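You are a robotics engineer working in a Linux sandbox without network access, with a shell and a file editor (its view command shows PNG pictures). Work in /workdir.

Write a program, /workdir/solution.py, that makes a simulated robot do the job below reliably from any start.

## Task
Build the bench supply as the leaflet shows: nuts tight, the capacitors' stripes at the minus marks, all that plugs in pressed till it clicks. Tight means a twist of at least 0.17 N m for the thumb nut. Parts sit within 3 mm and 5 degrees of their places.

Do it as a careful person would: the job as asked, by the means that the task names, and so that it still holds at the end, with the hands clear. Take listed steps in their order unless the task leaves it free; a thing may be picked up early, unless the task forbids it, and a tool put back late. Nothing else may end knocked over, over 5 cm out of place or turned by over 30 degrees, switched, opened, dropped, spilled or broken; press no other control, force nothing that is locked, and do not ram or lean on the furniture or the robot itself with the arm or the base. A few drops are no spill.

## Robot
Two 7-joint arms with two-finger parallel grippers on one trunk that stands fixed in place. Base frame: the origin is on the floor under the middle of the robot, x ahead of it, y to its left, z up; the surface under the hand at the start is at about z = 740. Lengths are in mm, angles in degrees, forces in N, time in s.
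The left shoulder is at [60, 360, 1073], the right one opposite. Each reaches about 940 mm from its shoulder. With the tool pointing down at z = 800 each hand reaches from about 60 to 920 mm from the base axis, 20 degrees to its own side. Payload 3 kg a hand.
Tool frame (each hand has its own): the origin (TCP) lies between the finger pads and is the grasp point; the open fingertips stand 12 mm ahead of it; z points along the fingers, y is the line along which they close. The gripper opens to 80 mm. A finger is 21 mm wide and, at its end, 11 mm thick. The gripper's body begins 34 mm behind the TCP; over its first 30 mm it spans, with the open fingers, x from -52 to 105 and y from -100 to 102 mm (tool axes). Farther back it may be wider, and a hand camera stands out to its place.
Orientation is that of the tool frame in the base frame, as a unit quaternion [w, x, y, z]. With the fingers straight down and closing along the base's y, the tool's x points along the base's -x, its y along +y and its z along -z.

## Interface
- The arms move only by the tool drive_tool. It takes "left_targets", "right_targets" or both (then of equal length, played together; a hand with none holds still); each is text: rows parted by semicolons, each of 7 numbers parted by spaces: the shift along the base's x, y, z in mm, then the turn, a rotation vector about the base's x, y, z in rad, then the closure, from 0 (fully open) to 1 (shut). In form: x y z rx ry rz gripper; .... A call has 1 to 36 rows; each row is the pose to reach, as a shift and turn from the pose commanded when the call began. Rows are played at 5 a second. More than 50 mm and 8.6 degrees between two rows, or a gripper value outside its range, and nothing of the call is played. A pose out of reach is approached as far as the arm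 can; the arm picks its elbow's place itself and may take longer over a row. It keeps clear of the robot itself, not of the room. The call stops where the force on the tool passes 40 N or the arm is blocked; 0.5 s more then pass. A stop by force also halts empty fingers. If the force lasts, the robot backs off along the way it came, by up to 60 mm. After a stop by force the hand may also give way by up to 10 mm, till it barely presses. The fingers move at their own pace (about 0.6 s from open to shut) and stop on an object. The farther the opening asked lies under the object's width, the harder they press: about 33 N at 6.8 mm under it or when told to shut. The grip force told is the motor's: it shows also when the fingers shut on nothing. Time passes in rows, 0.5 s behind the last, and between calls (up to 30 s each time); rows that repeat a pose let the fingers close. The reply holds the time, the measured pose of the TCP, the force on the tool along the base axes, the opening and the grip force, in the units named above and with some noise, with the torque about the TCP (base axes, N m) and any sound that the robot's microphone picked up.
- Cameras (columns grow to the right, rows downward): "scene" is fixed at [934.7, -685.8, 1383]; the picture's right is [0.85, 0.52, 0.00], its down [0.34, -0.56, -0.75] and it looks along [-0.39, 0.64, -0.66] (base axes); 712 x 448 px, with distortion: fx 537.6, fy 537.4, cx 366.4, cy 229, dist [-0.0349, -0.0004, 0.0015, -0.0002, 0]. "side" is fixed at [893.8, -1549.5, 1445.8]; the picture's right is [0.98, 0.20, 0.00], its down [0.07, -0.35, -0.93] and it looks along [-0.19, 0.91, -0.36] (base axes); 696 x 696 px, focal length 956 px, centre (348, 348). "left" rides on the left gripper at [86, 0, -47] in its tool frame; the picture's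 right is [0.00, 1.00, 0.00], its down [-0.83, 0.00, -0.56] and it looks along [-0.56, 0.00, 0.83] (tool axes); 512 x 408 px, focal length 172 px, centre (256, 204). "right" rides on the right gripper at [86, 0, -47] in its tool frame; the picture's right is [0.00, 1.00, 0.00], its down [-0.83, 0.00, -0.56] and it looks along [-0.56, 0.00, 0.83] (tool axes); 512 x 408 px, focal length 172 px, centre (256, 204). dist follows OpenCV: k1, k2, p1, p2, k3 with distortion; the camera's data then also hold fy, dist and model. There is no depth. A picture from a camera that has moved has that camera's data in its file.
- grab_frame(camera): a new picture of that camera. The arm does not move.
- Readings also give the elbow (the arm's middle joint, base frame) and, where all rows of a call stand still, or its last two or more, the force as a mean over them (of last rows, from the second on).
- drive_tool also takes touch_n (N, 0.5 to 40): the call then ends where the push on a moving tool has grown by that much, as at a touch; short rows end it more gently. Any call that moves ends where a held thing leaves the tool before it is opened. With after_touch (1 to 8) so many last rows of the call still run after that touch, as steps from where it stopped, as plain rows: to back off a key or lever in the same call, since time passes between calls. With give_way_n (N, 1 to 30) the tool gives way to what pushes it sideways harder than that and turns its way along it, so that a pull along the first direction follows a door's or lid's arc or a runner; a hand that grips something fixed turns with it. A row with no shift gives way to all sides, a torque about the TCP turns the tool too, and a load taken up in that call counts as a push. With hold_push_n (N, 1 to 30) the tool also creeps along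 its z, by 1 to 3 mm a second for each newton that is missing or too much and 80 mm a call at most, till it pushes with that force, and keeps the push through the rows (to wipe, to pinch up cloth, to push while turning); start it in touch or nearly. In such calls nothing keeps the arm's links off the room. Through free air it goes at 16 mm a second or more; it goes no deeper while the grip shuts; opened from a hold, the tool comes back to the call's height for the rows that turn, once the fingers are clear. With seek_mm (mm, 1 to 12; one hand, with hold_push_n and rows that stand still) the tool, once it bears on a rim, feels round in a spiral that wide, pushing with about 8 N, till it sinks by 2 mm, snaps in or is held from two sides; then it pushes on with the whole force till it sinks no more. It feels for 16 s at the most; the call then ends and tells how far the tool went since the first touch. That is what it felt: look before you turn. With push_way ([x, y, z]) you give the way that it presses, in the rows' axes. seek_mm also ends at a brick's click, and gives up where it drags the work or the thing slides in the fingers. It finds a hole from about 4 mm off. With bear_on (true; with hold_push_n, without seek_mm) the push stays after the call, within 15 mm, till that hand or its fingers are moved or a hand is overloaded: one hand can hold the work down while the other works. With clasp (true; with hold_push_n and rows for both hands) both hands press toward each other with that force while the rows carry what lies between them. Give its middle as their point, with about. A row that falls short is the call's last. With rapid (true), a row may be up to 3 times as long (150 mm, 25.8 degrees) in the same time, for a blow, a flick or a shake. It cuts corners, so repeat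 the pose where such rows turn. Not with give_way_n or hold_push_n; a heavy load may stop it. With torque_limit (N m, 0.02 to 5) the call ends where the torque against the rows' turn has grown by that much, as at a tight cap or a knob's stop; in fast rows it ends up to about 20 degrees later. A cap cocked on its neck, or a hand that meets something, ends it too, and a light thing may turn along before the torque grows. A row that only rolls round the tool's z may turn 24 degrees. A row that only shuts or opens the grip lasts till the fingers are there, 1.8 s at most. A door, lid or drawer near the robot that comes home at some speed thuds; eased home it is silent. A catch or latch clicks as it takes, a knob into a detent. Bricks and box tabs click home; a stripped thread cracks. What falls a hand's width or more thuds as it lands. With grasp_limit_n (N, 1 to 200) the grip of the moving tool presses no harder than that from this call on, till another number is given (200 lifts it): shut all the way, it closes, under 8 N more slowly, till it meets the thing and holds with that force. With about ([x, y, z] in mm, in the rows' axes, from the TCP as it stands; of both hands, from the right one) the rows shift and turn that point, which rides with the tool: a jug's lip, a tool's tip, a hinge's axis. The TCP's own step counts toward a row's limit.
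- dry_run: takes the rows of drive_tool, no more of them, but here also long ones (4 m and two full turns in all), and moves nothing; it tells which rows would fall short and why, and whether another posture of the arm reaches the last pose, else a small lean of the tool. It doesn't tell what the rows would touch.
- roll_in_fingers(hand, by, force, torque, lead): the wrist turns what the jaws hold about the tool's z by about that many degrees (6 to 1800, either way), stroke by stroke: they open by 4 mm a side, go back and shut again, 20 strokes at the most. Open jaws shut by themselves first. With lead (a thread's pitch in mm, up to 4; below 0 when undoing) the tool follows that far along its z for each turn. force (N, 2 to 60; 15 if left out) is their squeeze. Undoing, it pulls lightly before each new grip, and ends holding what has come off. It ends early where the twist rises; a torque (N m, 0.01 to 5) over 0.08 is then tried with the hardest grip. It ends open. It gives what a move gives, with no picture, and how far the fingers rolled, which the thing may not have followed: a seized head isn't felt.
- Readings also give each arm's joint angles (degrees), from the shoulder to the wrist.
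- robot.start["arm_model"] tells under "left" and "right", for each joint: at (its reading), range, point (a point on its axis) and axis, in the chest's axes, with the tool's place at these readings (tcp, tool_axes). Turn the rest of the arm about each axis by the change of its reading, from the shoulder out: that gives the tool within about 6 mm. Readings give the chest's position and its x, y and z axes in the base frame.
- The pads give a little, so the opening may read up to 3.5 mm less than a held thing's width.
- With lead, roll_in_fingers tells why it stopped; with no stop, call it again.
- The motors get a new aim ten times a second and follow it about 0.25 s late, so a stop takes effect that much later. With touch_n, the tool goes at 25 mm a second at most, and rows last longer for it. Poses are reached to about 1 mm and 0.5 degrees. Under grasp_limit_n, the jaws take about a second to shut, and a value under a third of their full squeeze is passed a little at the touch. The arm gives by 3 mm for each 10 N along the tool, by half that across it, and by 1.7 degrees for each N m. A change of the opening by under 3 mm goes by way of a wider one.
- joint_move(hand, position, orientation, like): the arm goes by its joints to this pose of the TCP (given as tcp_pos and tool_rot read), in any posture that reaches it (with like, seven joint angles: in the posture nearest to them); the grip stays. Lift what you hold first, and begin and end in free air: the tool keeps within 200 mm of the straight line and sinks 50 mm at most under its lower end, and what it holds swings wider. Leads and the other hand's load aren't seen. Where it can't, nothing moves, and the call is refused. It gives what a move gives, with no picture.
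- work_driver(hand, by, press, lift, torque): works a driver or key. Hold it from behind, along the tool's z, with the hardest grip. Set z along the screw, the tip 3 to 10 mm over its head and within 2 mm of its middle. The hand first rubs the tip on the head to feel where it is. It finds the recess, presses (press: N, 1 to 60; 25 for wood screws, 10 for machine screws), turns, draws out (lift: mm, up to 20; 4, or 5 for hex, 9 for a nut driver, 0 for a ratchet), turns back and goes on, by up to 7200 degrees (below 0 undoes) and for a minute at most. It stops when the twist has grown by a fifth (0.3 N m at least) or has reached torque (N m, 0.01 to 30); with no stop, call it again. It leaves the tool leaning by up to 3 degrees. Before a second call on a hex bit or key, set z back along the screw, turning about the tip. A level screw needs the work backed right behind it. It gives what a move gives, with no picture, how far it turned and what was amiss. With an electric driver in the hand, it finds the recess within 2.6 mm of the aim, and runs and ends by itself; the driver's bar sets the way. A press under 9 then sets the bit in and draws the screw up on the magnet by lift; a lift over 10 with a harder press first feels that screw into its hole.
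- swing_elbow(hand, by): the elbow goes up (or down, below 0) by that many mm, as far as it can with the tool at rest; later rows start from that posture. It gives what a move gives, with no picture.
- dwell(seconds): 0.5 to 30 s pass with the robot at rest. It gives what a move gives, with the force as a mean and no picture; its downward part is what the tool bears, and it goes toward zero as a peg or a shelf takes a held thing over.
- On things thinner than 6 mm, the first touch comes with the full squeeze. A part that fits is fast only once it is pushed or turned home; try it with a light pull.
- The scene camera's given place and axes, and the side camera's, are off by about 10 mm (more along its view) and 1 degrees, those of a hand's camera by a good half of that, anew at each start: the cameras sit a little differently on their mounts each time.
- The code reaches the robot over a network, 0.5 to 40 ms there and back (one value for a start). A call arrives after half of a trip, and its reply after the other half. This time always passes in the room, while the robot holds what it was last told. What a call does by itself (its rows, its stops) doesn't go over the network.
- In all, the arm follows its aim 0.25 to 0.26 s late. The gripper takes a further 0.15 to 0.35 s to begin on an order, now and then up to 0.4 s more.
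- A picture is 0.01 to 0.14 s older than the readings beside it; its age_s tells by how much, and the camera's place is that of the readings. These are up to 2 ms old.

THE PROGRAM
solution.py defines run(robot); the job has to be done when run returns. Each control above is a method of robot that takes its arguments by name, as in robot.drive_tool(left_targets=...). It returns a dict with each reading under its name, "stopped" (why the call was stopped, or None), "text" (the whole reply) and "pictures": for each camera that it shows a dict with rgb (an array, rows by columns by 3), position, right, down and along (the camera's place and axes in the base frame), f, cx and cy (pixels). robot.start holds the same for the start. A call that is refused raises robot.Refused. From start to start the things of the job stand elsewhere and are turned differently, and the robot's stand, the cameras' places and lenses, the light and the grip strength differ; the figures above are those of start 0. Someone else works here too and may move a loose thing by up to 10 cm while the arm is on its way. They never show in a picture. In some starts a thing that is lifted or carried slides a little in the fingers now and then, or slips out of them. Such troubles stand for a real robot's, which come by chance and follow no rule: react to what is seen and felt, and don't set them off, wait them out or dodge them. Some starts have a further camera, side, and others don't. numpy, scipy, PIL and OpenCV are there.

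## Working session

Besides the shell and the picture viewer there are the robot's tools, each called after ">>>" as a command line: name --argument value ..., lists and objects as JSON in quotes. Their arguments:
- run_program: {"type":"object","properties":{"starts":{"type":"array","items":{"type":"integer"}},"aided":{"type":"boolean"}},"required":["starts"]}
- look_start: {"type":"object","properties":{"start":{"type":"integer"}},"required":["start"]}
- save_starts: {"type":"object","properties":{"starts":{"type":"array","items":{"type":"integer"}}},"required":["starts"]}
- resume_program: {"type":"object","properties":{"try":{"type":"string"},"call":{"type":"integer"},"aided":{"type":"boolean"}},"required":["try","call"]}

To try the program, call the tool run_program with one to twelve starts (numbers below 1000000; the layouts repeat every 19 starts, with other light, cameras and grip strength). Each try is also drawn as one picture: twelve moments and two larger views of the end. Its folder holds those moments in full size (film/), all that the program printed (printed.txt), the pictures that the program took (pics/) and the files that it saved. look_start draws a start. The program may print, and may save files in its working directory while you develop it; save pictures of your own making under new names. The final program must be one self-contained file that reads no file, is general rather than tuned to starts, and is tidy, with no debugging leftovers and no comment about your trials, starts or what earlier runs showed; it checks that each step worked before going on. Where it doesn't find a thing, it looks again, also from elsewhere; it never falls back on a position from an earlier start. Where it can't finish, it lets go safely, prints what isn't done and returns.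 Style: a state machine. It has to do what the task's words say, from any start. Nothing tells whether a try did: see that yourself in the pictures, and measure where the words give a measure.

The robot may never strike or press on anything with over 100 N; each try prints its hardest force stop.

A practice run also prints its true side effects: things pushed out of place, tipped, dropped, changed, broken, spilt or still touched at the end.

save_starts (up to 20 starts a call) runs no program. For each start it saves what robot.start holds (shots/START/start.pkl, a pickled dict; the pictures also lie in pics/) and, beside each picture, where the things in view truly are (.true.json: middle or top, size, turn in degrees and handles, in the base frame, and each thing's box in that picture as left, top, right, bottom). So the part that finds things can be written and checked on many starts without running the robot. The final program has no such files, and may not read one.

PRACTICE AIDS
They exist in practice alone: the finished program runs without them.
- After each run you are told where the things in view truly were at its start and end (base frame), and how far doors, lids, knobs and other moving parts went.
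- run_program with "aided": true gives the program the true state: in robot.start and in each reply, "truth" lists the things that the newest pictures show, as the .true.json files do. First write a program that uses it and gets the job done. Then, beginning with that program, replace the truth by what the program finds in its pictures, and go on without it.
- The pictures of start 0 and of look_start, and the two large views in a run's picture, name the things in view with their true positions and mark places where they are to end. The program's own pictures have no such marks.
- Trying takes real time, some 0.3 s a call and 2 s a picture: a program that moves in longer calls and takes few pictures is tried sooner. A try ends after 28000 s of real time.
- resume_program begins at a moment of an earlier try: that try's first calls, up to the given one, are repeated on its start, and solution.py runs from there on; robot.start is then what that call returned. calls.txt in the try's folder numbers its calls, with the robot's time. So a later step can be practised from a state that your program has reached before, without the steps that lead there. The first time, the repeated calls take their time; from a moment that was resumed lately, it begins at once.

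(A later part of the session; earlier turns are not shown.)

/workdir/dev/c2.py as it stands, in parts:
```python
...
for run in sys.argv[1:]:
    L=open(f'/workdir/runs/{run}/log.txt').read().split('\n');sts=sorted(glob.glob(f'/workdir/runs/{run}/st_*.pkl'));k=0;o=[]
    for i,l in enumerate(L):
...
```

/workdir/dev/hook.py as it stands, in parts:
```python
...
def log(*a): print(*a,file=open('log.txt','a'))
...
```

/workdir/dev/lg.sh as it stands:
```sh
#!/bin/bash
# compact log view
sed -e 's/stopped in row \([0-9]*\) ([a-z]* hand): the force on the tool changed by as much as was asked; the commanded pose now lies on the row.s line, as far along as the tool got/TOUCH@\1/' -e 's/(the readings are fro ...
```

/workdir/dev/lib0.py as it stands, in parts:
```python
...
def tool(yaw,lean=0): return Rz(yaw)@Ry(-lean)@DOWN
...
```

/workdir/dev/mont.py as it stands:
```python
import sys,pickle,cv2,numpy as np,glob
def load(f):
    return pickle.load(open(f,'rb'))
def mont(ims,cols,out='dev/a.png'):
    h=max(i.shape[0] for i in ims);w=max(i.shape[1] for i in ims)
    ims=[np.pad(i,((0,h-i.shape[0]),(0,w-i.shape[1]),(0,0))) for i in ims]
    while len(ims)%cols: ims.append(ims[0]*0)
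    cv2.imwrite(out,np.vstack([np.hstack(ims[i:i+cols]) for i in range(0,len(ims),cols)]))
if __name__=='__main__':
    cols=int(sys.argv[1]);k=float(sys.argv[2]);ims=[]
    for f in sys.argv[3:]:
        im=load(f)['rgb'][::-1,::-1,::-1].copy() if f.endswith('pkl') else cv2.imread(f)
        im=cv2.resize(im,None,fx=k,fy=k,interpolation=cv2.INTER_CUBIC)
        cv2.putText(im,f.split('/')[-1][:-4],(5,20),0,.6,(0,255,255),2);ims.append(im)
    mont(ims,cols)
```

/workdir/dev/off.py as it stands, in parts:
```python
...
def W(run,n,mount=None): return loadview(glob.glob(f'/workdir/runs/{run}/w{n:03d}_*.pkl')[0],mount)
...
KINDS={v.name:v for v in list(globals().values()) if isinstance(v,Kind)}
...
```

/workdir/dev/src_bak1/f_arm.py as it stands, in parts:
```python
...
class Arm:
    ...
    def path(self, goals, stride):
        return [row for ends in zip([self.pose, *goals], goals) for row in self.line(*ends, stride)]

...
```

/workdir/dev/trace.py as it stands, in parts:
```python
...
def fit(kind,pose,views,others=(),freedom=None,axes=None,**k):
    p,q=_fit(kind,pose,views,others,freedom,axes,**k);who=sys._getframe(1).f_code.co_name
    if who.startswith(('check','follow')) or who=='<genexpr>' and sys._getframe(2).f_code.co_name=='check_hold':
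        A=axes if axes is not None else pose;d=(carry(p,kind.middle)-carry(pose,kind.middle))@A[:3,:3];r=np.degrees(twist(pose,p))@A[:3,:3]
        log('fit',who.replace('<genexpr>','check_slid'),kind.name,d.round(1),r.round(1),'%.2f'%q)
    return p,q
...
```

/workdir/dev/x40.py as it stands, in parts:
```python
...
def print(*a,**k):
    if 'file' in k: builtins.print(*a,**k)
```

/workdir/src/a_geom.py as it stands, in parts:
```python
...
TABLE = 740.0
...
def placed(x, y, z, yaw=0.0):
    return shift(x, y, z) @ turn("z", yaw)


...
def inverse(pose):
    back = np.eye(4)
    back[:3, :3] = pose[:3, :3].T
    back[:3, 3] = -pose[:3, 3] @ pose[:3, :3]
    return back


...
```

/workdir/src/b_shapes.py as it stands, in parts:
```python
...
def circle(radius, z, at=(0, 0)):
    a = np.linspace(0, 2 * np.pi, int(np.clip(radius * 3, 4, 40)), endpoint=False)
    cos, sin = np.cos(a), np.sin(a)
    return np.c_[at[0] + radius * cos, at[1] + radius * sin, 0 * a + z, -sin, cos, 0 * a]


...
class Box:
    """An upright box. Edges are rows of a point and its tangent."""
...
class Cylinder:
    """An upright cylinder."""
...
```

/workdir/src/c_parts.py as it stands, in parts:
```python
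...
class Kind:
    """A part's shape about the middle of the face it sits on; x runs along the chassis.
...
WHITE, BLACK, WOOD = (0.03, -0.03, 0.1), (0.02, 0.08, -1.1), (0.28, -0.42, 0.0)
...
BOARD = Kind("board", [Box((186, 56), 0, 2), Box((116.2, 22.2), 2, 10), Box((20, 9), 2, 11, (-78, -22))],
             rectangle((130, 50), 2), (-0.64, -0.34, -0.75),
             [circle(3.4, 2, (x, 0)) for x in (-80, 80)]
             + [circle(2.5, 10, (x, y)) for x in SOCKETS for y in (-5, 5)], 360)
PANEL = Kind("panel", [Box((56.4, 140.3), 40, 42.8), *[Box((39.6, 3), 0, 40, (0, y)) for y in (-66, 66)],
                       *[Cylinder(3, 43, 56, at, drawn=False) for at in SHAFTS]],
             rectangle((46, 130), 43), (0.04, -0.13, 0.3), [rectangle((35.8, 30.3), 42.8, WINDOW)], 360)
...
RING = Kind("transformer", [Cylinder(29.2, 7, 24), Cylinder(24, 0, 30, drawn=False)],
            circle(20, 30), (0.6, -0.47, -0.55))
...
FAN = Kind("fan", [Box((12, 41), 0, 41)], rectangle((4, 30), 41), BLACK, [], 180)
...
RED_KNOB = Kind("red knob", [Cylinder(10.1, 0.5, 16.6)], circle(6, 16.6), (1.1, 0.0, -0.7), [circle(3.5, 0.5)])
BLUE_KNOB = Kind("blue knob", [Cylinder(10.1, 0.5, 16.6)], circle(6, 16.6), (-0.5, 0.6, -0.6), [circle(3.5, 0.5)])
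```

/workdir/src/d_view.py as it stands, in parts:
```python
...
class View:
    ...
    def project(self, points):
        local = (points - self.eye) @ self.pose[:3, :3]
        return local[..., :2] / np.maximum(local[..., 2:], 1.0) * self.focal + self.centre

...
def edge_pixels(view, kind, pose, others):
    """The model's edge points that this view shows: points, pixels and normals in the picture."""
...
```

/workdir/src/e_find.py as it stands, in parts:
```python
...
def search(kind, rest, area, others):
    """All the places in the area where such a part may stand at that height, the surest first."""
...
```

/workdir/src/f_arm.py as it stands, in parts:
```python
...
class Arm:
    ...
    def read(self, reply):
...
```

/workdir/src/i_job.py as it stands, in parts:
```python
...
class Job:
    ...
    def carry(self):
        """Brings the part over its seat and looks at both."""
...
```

```bash
cd /workdir && for r in 031_start53 031_start60; do dev/lg.sh runs/$r/log.txt | awk '/^plan blue/{p=1} /^>> press blue/{p=0} p' | cut -c1-200; done; dev/lg.sh runs/032_start100/log.txt | awk '/^plan board/{p=1} /^>> choose clamp/{p=0} p' | grep -v "^#.*op 80" | cut -c1-180
```

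```text
plan blue knob CLIP right score -0.24 ease 0.33/0.99 w 20 skew 0 z 22 lean -48->-48 bank 0 yaw 219->-101 open 32/32 cost 0.41 [906.3 -122.2 0.0 | yaw -51.3 tilt 0.0] cpu 4
>> pick blue knob
#498 t=974 r n=30 [303.4, -105.2, -187.8] -> 903.4 -126.8 66.4 F[-0.1, 0.5, 0.0] op 32.0 g 0 
judge pick blue knob [ 0.1 -2. 0. ] 0.0 0.45
#500 t=977 r n=8 [-1.5, 1.0, -40.2] {touch_n: 5} -> 901.7 -124.3 27.5 F[0.7, -0.1, -0.5] op 32.0 g 0 
#501 t=978 r n=3 [0.2, -1.5, -5.3] {touch_n: 5} -> 902.4 -126.3 21.9 F[0.1, -0.1, -0.4] op 32.0 g 0 
#502 t=979 r n=2 [0.0, 0.0, 0.0] {grasp_limit_n: 200} -> 902.5 -126.3 22.5 F[-0.8, 0.4, 0.9] op 19.4 g 41 
#503 t=980 r n=3 [0.0, 0.0, 8.0] {touch_n: 15} -> 902.4 -124.9 31.0 F[0.5, 0.2, 0.2] op 19.4 g 41 err [126.8 246.6 -46.5] [ 0.3 -0.5 -40. ]
>> carry blue knob
#504 t=988 r n=36 [-216.9, -45.3, 77.5] -> 685.4 -170.7 107.4 F[-0.5, 0.0, -0.2] op 19.3 g 40 
#505 t=991 r n=11 [-52.5, -10.5, 1.1] -> 632.3 -180.7 108.8 F[-1.6, 0.2, -0.9] op 19.3 g 41 
fit check_slid blue knob [-0.2 0.1 0.3] [0. 0. 0.] 0.62
fit check_slid blue knob [-0.2 0.1 1.4] [0. 0. 0.] 0.67
fit check_slid blue knob [-0.2 0.3 -2.6] [0. 0. 0.] 0.88
fit check_hold blue knob [-0.1 -0.4 0.3] [ 0. -2. 1.] 0.88
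fit follow_chassis chassis [-0.2 0.1 0. ] [ 0. 0. -0.1] 0.80
fit check_base panel [0. 0.2 0. ] [0. 0. 0.1] 1.00
>> insert blue knob
#507 t=992 r n=1 [0.6, -0.2, -3.7] {touch_n: 4} -> 633.2 -180.9 104.2 F[-0.4, 1.1, 0.2] op 19.3 g 41 err [ 0.2 0.2 18.1] [-0.2 0.1 0. ]
#508 t=993 r n=3 [-0.3, -0.0, -3.1] {touch_n: 4} -> 632.9 -180.8 100.7 F[-0.2, -0.2, -0.4] op 19.3 g 41 err [-0.1 0.2 14.6] [ 0.2 -0.1 0. ]
#509 t=994 r n=2 [-0.0, -0.1, -2.1] {touch_n: 4} -> 633.1 -181.2 98.7 F[0.2, 0.0, -0.2] op 19.3 g 41 err [ 0.3 0.1 12.6] [ 0.2 -0.1 0.1]
#510 t=996 r n=7 [-0.2, 0.3, -9.1] {touch_n: 4} -> 632.7 -182.3 90.4 F[0.8, -0.3, -0.1] op 19.3 g 41 err [ 1.1 -1.1 4.3] [-0.2 0. 0. ]
>> release blue knob
#511 t=997 r n=2 [0.0, 0.0, 0.0] -> 632.6 -182.2 90.4 F[0.5, 0.8, -0.5] op 32.1 g 0 
#512 t=998 r n=5 [0.0, -0.0, 10.0] -> 633.2 -181.8 99.7 F[-0.2, 0.6, 0.9] op 32.1 g 0 
#513 t=1000 r n=3 [0.0, -0.0, 30.0] -> 632.9 -182.8 130.6 F[0.1, -0.1, -0.2] op 32.1 g 0 
plan blue knob CLIP right score -0.12 ease 0.41/0.88 w 20 skew 0 z 23 lean -43->-43 bank 0 yaw 224->63 open 32/32 cost 0.38 [896.6 -108.8 0.0 | yaw -41.5 tilt 0.0] cpu 5
>> pick blue knob
#460 t=887 r n=26 [248.9, 38.9, -46.8] -> 893.1 -111.2 67.0 F[-0.3, -0.6, -0.7] op 32.0 g 0 
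judge pick blue knob [-0.9 -1. 0. ] 0.0 0.48
#462 t=889 r n=8 [-0.3, -0.1, -40.4] {touch_n: 5} -> 893.3 -111.1 26.5 F[0.0, 0.1, 0.6] op 32.0 g 0 
#463 t=890 r n=2 [-0.5, -0.2, -3.9] {touch_n: 5} -> 893.0 -112.2 23.0 F[0.2, 0.0, 0.5] op 32.0 g 0 
#464 t=891 r n=2 [0.0, 0.0, 0.0] {grasp_limit_n: 200} -> 892.9 -112.2 22.9 F[0.5, 1.5, 0.5] op 19.2 g 36 
#465 t=892 r n=3 [0.0, 0.0, 8.0] {touch_n: 15} -> 893.4 -112.1 30.7 F[0.7, -0.8, -0.1] op 19.2 g 36 err [159.5 235. -47.2] [ 0. 0. 160.3]
>> carry blue knob
#466 t=898 r n=26 [-271.0, -62.1, 78.2] -> 622.1 -175.1 108.2 F[-0.8, -0.4, -0.4] op 19.2 g 36 
fit check_slid blue knob [-0.3 0.2 -1. ] [0. 0. 0.] 0.51
fit check_slid blue knob [-0.4 0.2 -1.2] [0. 0. 0.] 0.59
fit check_slid blue knob [-0.2 0.4 -0.8] [0. 0. 0.] 0.69
fit check_hold blue knob [ 2.2 -0. -0.8] [-0. -0.4 -0.1] 0.88
fit follow_chassis chassis [-0.8 -0. 0. ] [ 0. 0. -0.] 0.92
fit check_base panel [0.2 0.1 0. ] [0. 0. 0.1] 0.94
>> insert blue knob
#468 t=899 r n=2 [0.1, 1.3, -4.5] {touch_n: 4} -> 622.6 -172.7 104.1 F[-1.2, -0.3, -0.9] op 19.2 g 36 err [-0.5 1. 19.4] [ 0.2 -0.3 0.1]
#469 t=901 r n=5 [-0.4, -1.1, -4.4] {touch_n: 4} -> 622.2 -173.8 100.3 F[0.6, -0.2, -0.4] op 19.2 g 36 err [-0.1 -0.1 15.6] [ 0.2 -0.2 -0.4]
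#470 t=902 r n=3 [-0.0, 0.0, -3.1] {touch_n: 4} -> 622.8 -174.3 96.6 F[-0.2, -0.4, -0.3] op 19.2 g 36 err [ 0.9 0.1 11.9] [-0.1 0.1 0.1]
#471 t=904 r n=7 [-0.6, 0.5, -8.4] {touch_n: 4} -> 621.5 -173.0 88.5 F[0.6, 0.1, -0.7] op 19.2 g 36 err [-1. 0.2 3.8] [-0.1 0.1 0.1]
>> release blue knob
#472 t=905 r n=2 [0.0, 0.0, 0.0] -> 621.5 -173.0 88.5 F[0.2, 0.4, 0.4] op 32.2 g 0 
#473 t=906 r n=5 [-0.0, 0.0, 10.0] -> 621.4 -172.6 98.2 F[-0.7, -0.4, 1.0] op 32.2 g 0 
#474 t=908 r n=3 [-0.0, 0.0, 30.0] -> 620.4 -172.4 128.1 F[-0.6, -0.8, -0.6] op 32.2 g 0 
plan board STACK left score 0.97 ease 1.00/1.00 w 20 skew 0 z 16 lean 0->0 bank 0 yaw 45->34 open 32/32 cost 0.00 [576.4 187.5 12.0 | yaw -45.1 tilt 0.0] cpu 0
>> pick board
#92 t=179 l n=14 [-92.2, 187.4, -10.2] -> 503.6 225.3 72.2 F[0.6, -0.2, 1.0] op 32.2 g 0 
judge pick board [ 0.3 -0.1 0. ] 0.1 0.91
#94 t=182 l n=8 [0.1, -0.5, -40.7] {touch_n: 5} -> 504.0 224.5 31.7 F[0.3, 0.5, 0.1] op 32.2 g 0 
#95 t=183 l n=3 [-0.3, 0.3, -4.2] {touch_n: 5} -> 503.4 224.6 28.0 F[-0.1, 0.0, -0.2] op 32.2 g 0 
#96 t=184 l n=2 [0.0, 0.0, 0.0] {grasp_limit_n: 200} -> 503.5 224.7 28.0 F[0.1, 0.4, 1.6] op 19.3 g 24 
#97 t=185 l n=3 [0.0, 0.0, 8.0] {touch_n: 15} -> 503.2 224.7 35.7 F[0.2, 0.0, -0.4] op 19.2 g 24 err [-193.5 154.2 -3.2] [-0. -0.1 11. ]
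>> carry board
#98 t=187 l n=16 [-11.5, -233.5, 42.3] -> 499.9 159.6 94.5 F[-0.2, -0.8, 0.1] op 0.0 g 18 stopped in row 8 (left hand): the held thing left the tool
!! TROUBLE carry Slip(the part has slipped out of the fingers)
>> recover board
>> let_go board
#99 t=188 l n=2 [0.0, 0.0, 0.0] -> 500.4 161.0 94.4 F[-0.3, -0.6, 0.5] op 32.0 g 0 
#100 t=190 l n=5 [-0.0, 0.0, 10.0] -> 500.3 160.9 104.8 F[0.4, 0.8, -0.3] op 32.0 g 0 
#101 t=191 l n=3 [-0.0, 0.0, 30.0] -> 500.2 161.4 136.1 F[-0.4, -0.1, 0.8] op 32.0 g 0 
>> choose board
>> locate board
judge anyhow board [w029, w030, w031, w032] [571. 118. 740.] 90 [575.0 185.0 12.4 | yaw -44.0 tilt 0.0] [575. 185. 758.] 0.75 cpu 10
judge anyhow board [w033, w034, w035, w036] [575. 185. 758.] 30 [575.0 184.9 12.0 | yaw -44.0 tilt 0.0] [575. 185. 757.] 0.83 cpu 9
judge located board [575.0 184.9 12.0 | yaw -44.0 tilt 0.0]
>> choose board
#117 dry_run {} every row is in reach
#117 dry_run {} every row is in reach
plan board STACK left score 0.98 ease 1.00/1.00 w 20 skew 0 z 16 lean 0->0 bank 0 yaw 46->34 open 32/32 cost 0.00 [575.0 184.9 12.0 | yaw -44.0 tilt 0.0] cpu 0
>> pick board
#118 t=242 l n=10 [-79.2, 6.4, -30.6] -> 501.1 220.2 72.8 F[0.0, -0.5, 0.2] op 32.0 g 0 
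#119 t=245 l n=8 [0.5, 1.0, -41.3] {touch_n: 5} -> 502.1 221.5 31.3 F[-0.5, -0.5, 0.1] op 32.0 g 0 
#120 t=246 l n=2 [-0.5, -0.3, -3.8] {touch_n: 5} -> 501.9 221.0 26.9 F[-0.9, 0.1, -1.0] op 32.0 g 0 
#121 t=247 l n=2 [0.0, 0.0, 0.0] {grasp_limit_n: 200} -> 502.0 221.2 27.0 F[-0.1, 0.3, 0.1] op 19.1 g 24 
#122 t=248 l n=3 [0.0, 0.0, 8.0] {touch_n: 15} -> 500.8 221.6 35.9 F[-0.4, 0.6, -0.9] op 19.1 g 24 err [-193. 151.3 -2.5] [ 0.1 0.3 12. ]
>> carry board
#123 t=252 l n=16 [-8.7, -230.1, 41.1] -> 492.6 -8.4 75.8 F[0.3, 0.0, 0.0] op 19.1 g 24 
fit check_slid board [-0. 0.1 0.4] [0. 0. 0.] 0.85
fit check_slid board [-0. 0.1 0.7] [0. 0. 0.] 0.34
fit check_slid board [-0. 0.1 0.9] [0. 0. 0.] 0.23
fit check_hold board [-0. 0.1 -0.4] [ 0. 0.4 -0.3] 0.86
fit follow_chassis chassis [-0.4 -0.2 0. ] [0. 0. 0.] 0.66
>> insert board
#125 t=253 l n=3 [-0.9, 0.1, -10.8] {touch_n: 4} -> 491.4 -8.4 65.7 F[-0.4, 0.8, -0.5] op 19.1 g 24 err [-0.2 -0.3 27.5] [0.2 0.2 0. ]
#126 t=255 l n=5 [0.3, 0.1, -4.7] {touch_n: 4} -> 492.2 -8.8 61.0 F[1.4, -0.1, -0.8] op 19.1 g 24 err [ 0.7 0.1 22.9] [-0.3 -0. 0. ]
#127 t=256 l n=2 [-0.5, 0.5, -2.5] {touch_n: 4} -> 491.6 -7.9 58.2 F[-1.5, 0.6, 0.1] op 19.1 g 24 err [-0.5 0.1 20. ] [-0.2 0.1 0. ]
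#128 t=259 l n=15 [0.1, -0.4, -24.2] {touch_n: 4} -> 491.4 -8.7 37.7 F[-0.3, 0.7, -0.4] op 19.1 g 24 TOUCH@14 err [ 0.1 -0.4 -0.2] [0.5 0.1 0. ]
>> release board
#129 t=260 l n=2 [0.0, 0.0, 0.0] -> 491.3 -8.7 37.6 F[-0.7, 0.1, -0.2] op 32.3 g 0 
#130 t=262 l n=5 [0.0, -0.0, 10.0] -> 491.5 -8.2 47.6 F[0.0, 0.3, -0.7] op 32.3 g 0 
#131 t=263 l n=3 [0.0, -0.0, 30.0] -> 491.1 -8.2 77.8 F[-0.2, -0.5, -0.4] op 32.3 g 0 
>> check board
judge check board [-0.1 -0.3 0. ] 0.1 0.87
```

```bash
cd /workdir && for r in 031_start53 031_start60; do grep -A14 "^plan blue" runs/$r/log.txt | grep look; done; cat > dev/e22.py <<'E'
exec(open('/workdir/dev/off.py').read())
ims=[]
for r in('031_start53','031_start60'):
    L=open(f'runs/{r}/log.txt').read().split('plan blue')[-1];ns=[int(x) for x in re.findall(r'look w(\d+)',L)][:2]
    for n in ns:
        v=W(r,n);im=v.rgb[::-1,::-1,::-1];k=4;x0,y0=176,60;im=cv2.resize(im[y0:y0+130,x0:x0+160],None,fx=k,fy=k,interpolation=cv2.INTER_CUBIC)
        for f in v.hand[2:4]:
            for p in v.project(carry(v.tool,f.lines[:,:3])):
                cv2.circle(im,(int((511-p[0]-x0+.5)*k),int((407-p[1]-y0+.5)*k)),1,(255,0,255),-1)
        ims.append(im)
mont(ims,2,'/workdir/dev/a.png')
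E
python3 dev/e22.py
```

```text
   look w066_right
   look w067_right
   look w061_right
   look w062_right
```

View /workdir/dev/a.png

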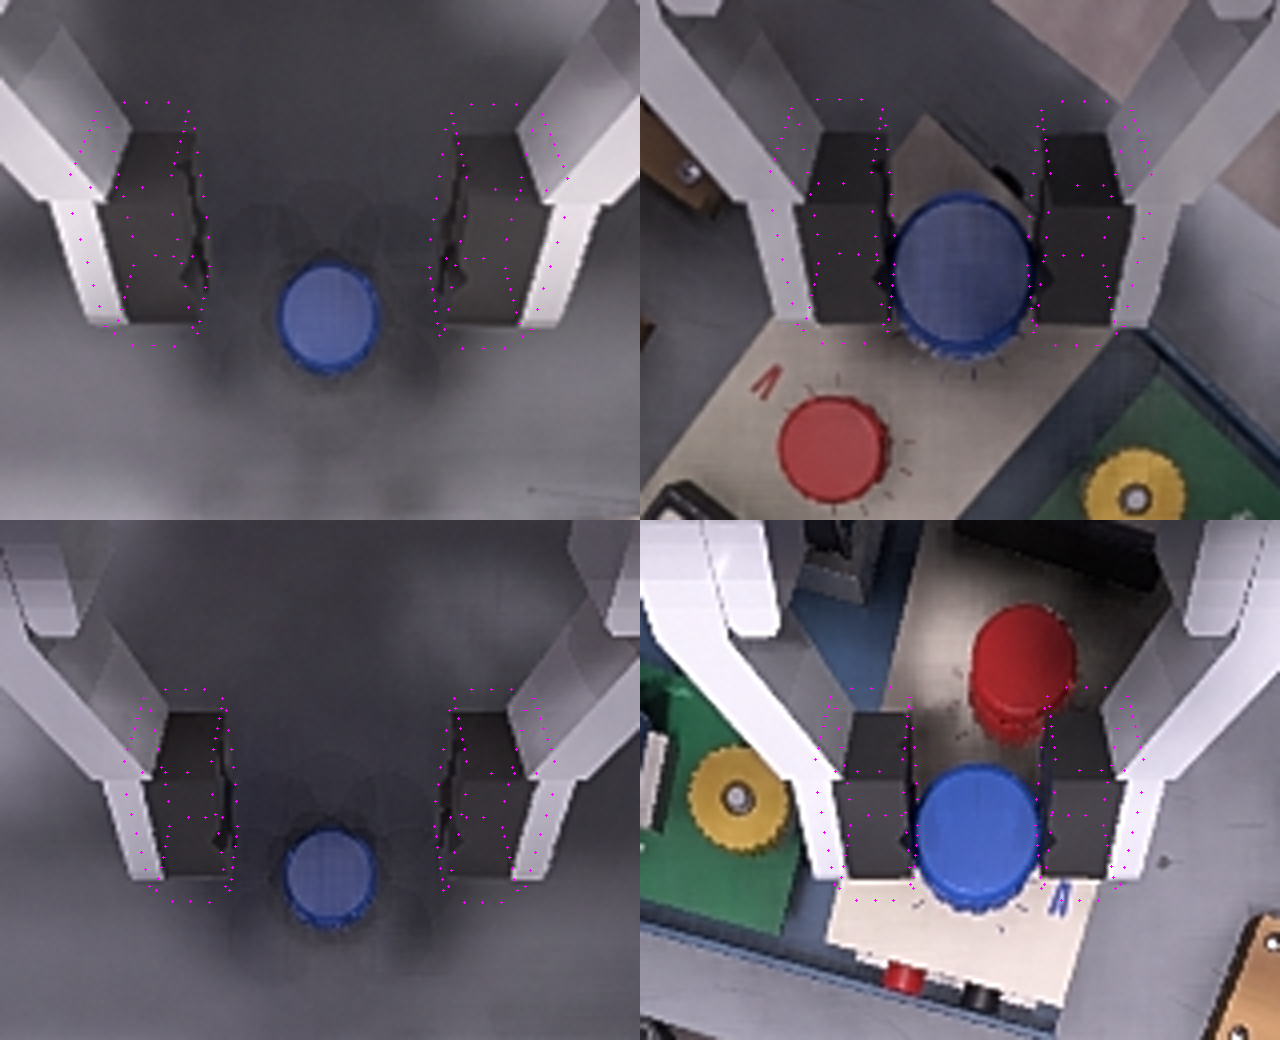

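```bash
cd /workdir && cat > dev/inhand.py <<'E'
exec(open('/workdir/dev/off.py').read())
def inhand(run):
    "(kind, pose believed without slide, view at carry, view at pick, pose at pick) for plain upright carries"
    L=open(f'/workdir/runs/{run}/log.txt').read().split('\nplan ')[1:];out=[]
    for b in L:
        m=re.match(r'([a-z ]+) ([A-Z]+) (\w+) .* w (\d+) skew (\S+) z (\S+) lean (\S+)->(\S+) bank .* yaw (\S+)->(\S+) open .*\[(\S+) (\S+) (\S+) \| yaw (\S+) tilt (\S+)\]',b)
        looks=re.findall(r'look w(\d+)',b.split('>> insert')[0])
        if not m or float(m[15])>1 or m[5]!='0' or len(looks)!=2 or '!!' in b.split('>> insert')[0]: continue
        k=KINDS[m[1]];v0,v1=W(run,int(looks[0])),W(run,int(looks[1]))
        p=placed(float(m[11]),float(m[12]),TABLE+float(m[13]),float(m[14]));j=re.search(r'judge pick .*\[(.*)\] (\S+) ',b)
        p=p@placed(*map(float,j[1].split()),float(j[2]))
        g=re.search(r'grasp_limit_n.*-> (\S+) (\S+) (\S+) F',b);T=v0.tool.copy();T[:3,3]=float(g[1]),float(g[2]),TABLE+float(g[3])
        held=inverse(T)@p
        if k not in(BOARD,PANEL,FAN): held[1,3]=0
        out.append((k,v1.tool@held,v1,v0,p,float(m[7])))
    return out
def crop(v,k,p,S=380,T=(),dots=True):
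    c=v.project(carry(p,k.middle));r=int(k.span*v.focal/np.linalg.norm(v.eye-carry(p,k.middle))*1.25)+4
    s=S/(2*r);M=np.array([[s,0,S/2-s*c[0]],[0,s,S/2-s*c[1]]]);im=cv2.warpAffine(v.rgb[...,::-1],M,(S,S),flags=cv2.INTER_CUBIC)
    im=(255*(im/255.)**.7).astype(np.uint8)
    if dots:
        for a in edge_pixels(v,k,p,T)[1]: cv2.circle(im,tuple((M@np.r_[a[:2],1]).round().astype(int).tolist()),1,(0,255,0),-1)
    im=im[::-1,::-1].copy();cv2.putText(im,v.name,(3,14),0,.5,(0,255,255),1);return im
E
cat > dev/e27.py <<'E'
exec(open('/workdir/dev/inhand.py').read())
ims=[];seen=set()
for r in('031_start45','031_start56','026_start27'):
  for k,p,v,v0,p0,lean in inhand(r):
    key=(k,round(lean/30))
    if key in seen or k in(BOARD,PANEL): continue
    seen.add(key);ims.append(crop(v,k,p,300))
mont(ims,5,'/workdir/dev/a.png')
E
python3 dev/e27.py
```

```text
(no output)
```

View /workdir/dev/a.png

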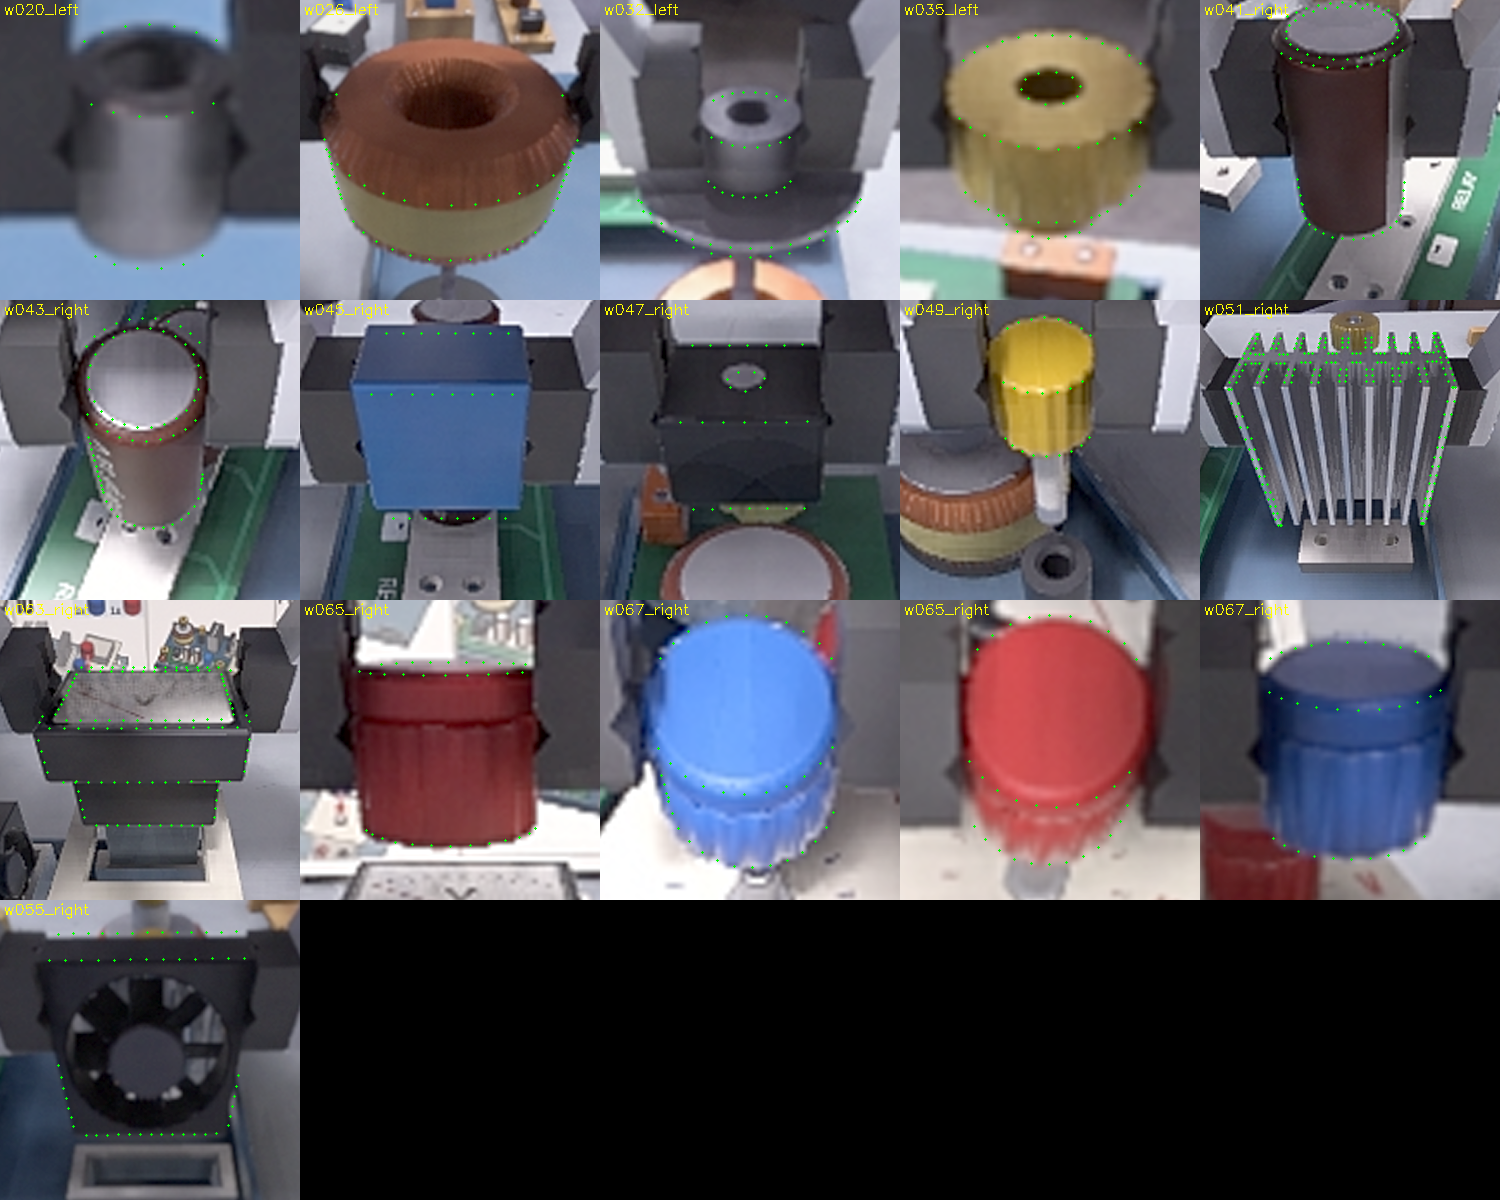

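```bash
cd /workdir && cat > dev/e28.py <<'E'
exec(open('/workdir/dev/inhand.py').read())
runs=[os.path.basename(r) for a in('028','031') for r in sorted(glob.glob(f'runs/{a}_*'))]
D=[e for r in runs for e in inhand(r)]
def ring(r,x,z):
    c=circle(r,x);return c[:,[2,0,1,5,3,4]]+(0,0,z,0,0,0)
def knob(x):
    R,lo,mid,r,hi=x;return Kind('k',[Cylinder(R,lo,mid),Cylinder(r,mid,hi)],circle(6,hi),RED_KNOB.colour,[circle(3.5,lo)])
def fan(x):
    a,b,h,R,r=x;return Kind('f',[Box((a,b),0,h)],FAN.face,BLACK,[ring(q,s*a/2,h/2) for q in(R,r) for s in(-1,1)],180)
def trafo(x):
    R,lo,hi,r,z=x;return Kind('t',[Cylinder(R,lo,hi),Cylinder(24,0,30,drawn=False)],RING.face,RING.colour,[circle(r,z)])
mk,x,kinds={'knob':(knob,[10.1,.5,12.5,9.3,16.8],(RED_KNOB,BLUE_KNOB)),'fan':(fan,[12,41,41,18.5,7],(FAN,)),'ring':(trafo,[29.2,7,24,12,30],(RING,))}[sys.argv[1]]
C=[(p,v) for k,p,v,v0,p0,lean in D if k in kinds]+[(p0,v0) for k,p,v,v0,p0,lean in D if k in kinds];print(len(C))
def score(k): return np.mean([fit(k,p,[v],(),(1.5,1.5,.2,0,0,2 if k.period else 0),reaches=(2,1.5,1.5))[1] for p,v in C])
print('old',score(kinds[0]));x=np.array(x,float)
for it in range(2):
  for i in range(len(x)):
    res=[]
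    for d in np.array((-1,-.6,-.3,0,.3,.6,1))*(1.5 if it==0 else .7):
        y=x.copy();y[i]+=d;res.append((score(mk(y)),d))
    print(i,' '.join('%.2f'%r[0] for r in res));x[i]+=max(res)[1]
  print(x)
E
export OMP_NUM_THREADS=1; (python3 dev/e28.py knob > /tmp/k.txt &  python3 dev/e28.py fan >/tmp/f.txt; python3 dev/e28.py ring > /tmp/r.txt; wait); cat /tmp/k.txt /tmp/f.txt /tmp/r.txt
```

```text
Still running in the background as job /tmp/bash_jobs.1000/2ae8f3a0c2a2 (pid 5853).
```

```bash
cd /workdir && cat /tmp/k.txt /tmp/f.txt /tmp/r.txt; cat /tmp/bash_jobs.1000/2ae8f3a0c2a2/stderr; wc -l src/*
```

```text
30
old 0.7506086708517354
0 0.58 0.63 0.66 0.67 0.62 0.59 0.57
1 0.61 0.66 0.67 0.67 0.63 0.60 0.60
2 0.59 0.65 0.68 0.67 0.62 0.58 0.55
3 0.61 0.65 0.69 0.68 0.63 0.60 0.60
4 0.70 0.69 0.69 0.69 0.71 0.74 0.78
[12.   40.55 40.55 18.05  8.5 ]
0 0.73 0.76 0.77 0.78 0.77 0.74 0.71
1 0.74 0.76 0.77 0.78 0.78 0.78 0.78
2 0.75 0.77 0.79 0.78 0.78 0.77 0.74
3 0.72 0.74 0.76 0.79 0.78 0.77 0.75
4 0.73 0.75 0.77 0.79 0.78 0.77 0.76
[12.   41.25 40.34 18.05  8.5 ]
40
old 0.7056171705132124
0 0.38 0.49 0.54 0.52 0.49 0.43 0.38
1 0.54 0.52 0.53 0.54 0.54 0.54 0.55
2 0.61 0.61 0.56 0.55 0.53 0.52 0.52
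3 0.64 0.62 0.62 0.61 0.60 0.60 0.62
4 0.85 0.85 0.85 0.64 0.64 0.64 0.63
[28.75  8.5  22.5  10.5  29.55]
0 0.71 0.79 0.83 0.85 0.86 0.84 0.80
1 0.85 0.86 0.86 0.86 0.85 0.83 0.78
2 0.81 0.85 0.86 0.86 0.85 0.82 0.77
3 0.86 0.86 0.86 0.86 0.86 0.86 0.86
4 0.86 0.86 0.86 0.86 0.63 0.63 0.63
[28.96  8.29 22.5  11.2  29.55]
  123 src/a_geom.py
  119 src/b_shapes.py
  141 src/c_parts.py
  198 src/d_view.py
  278 src/e_find.py
  186 src/f_arm.py
  221 src/g_bench.py
  344 src/h_plan.py
  458 src/i_job.py
 2068 total
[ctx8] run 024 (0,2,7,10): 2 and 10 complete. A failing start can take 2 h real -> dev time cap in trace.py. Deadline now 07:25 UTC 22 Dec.
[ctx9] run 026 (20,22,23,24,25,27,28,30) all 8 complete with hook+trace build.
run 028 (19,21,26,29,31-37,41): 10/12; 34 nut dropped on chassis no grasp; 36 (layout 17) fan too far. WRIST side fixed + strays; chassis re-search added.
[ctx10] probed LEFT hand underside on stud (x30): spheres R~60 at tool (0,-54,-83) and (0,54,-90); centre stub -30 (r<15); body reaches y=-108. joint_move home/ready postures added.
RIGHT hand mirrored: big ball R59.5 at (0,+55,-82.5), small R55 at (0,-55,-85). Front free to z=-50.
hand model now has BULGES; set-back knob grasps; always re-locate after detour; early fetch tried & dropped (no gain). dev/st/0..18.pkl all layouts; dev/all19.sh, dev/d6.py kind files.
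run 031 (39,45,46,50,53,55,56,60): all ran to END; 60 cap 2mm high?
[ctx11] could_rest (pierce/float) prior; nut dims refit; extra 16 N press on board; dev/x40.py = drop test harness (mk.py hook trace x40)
```

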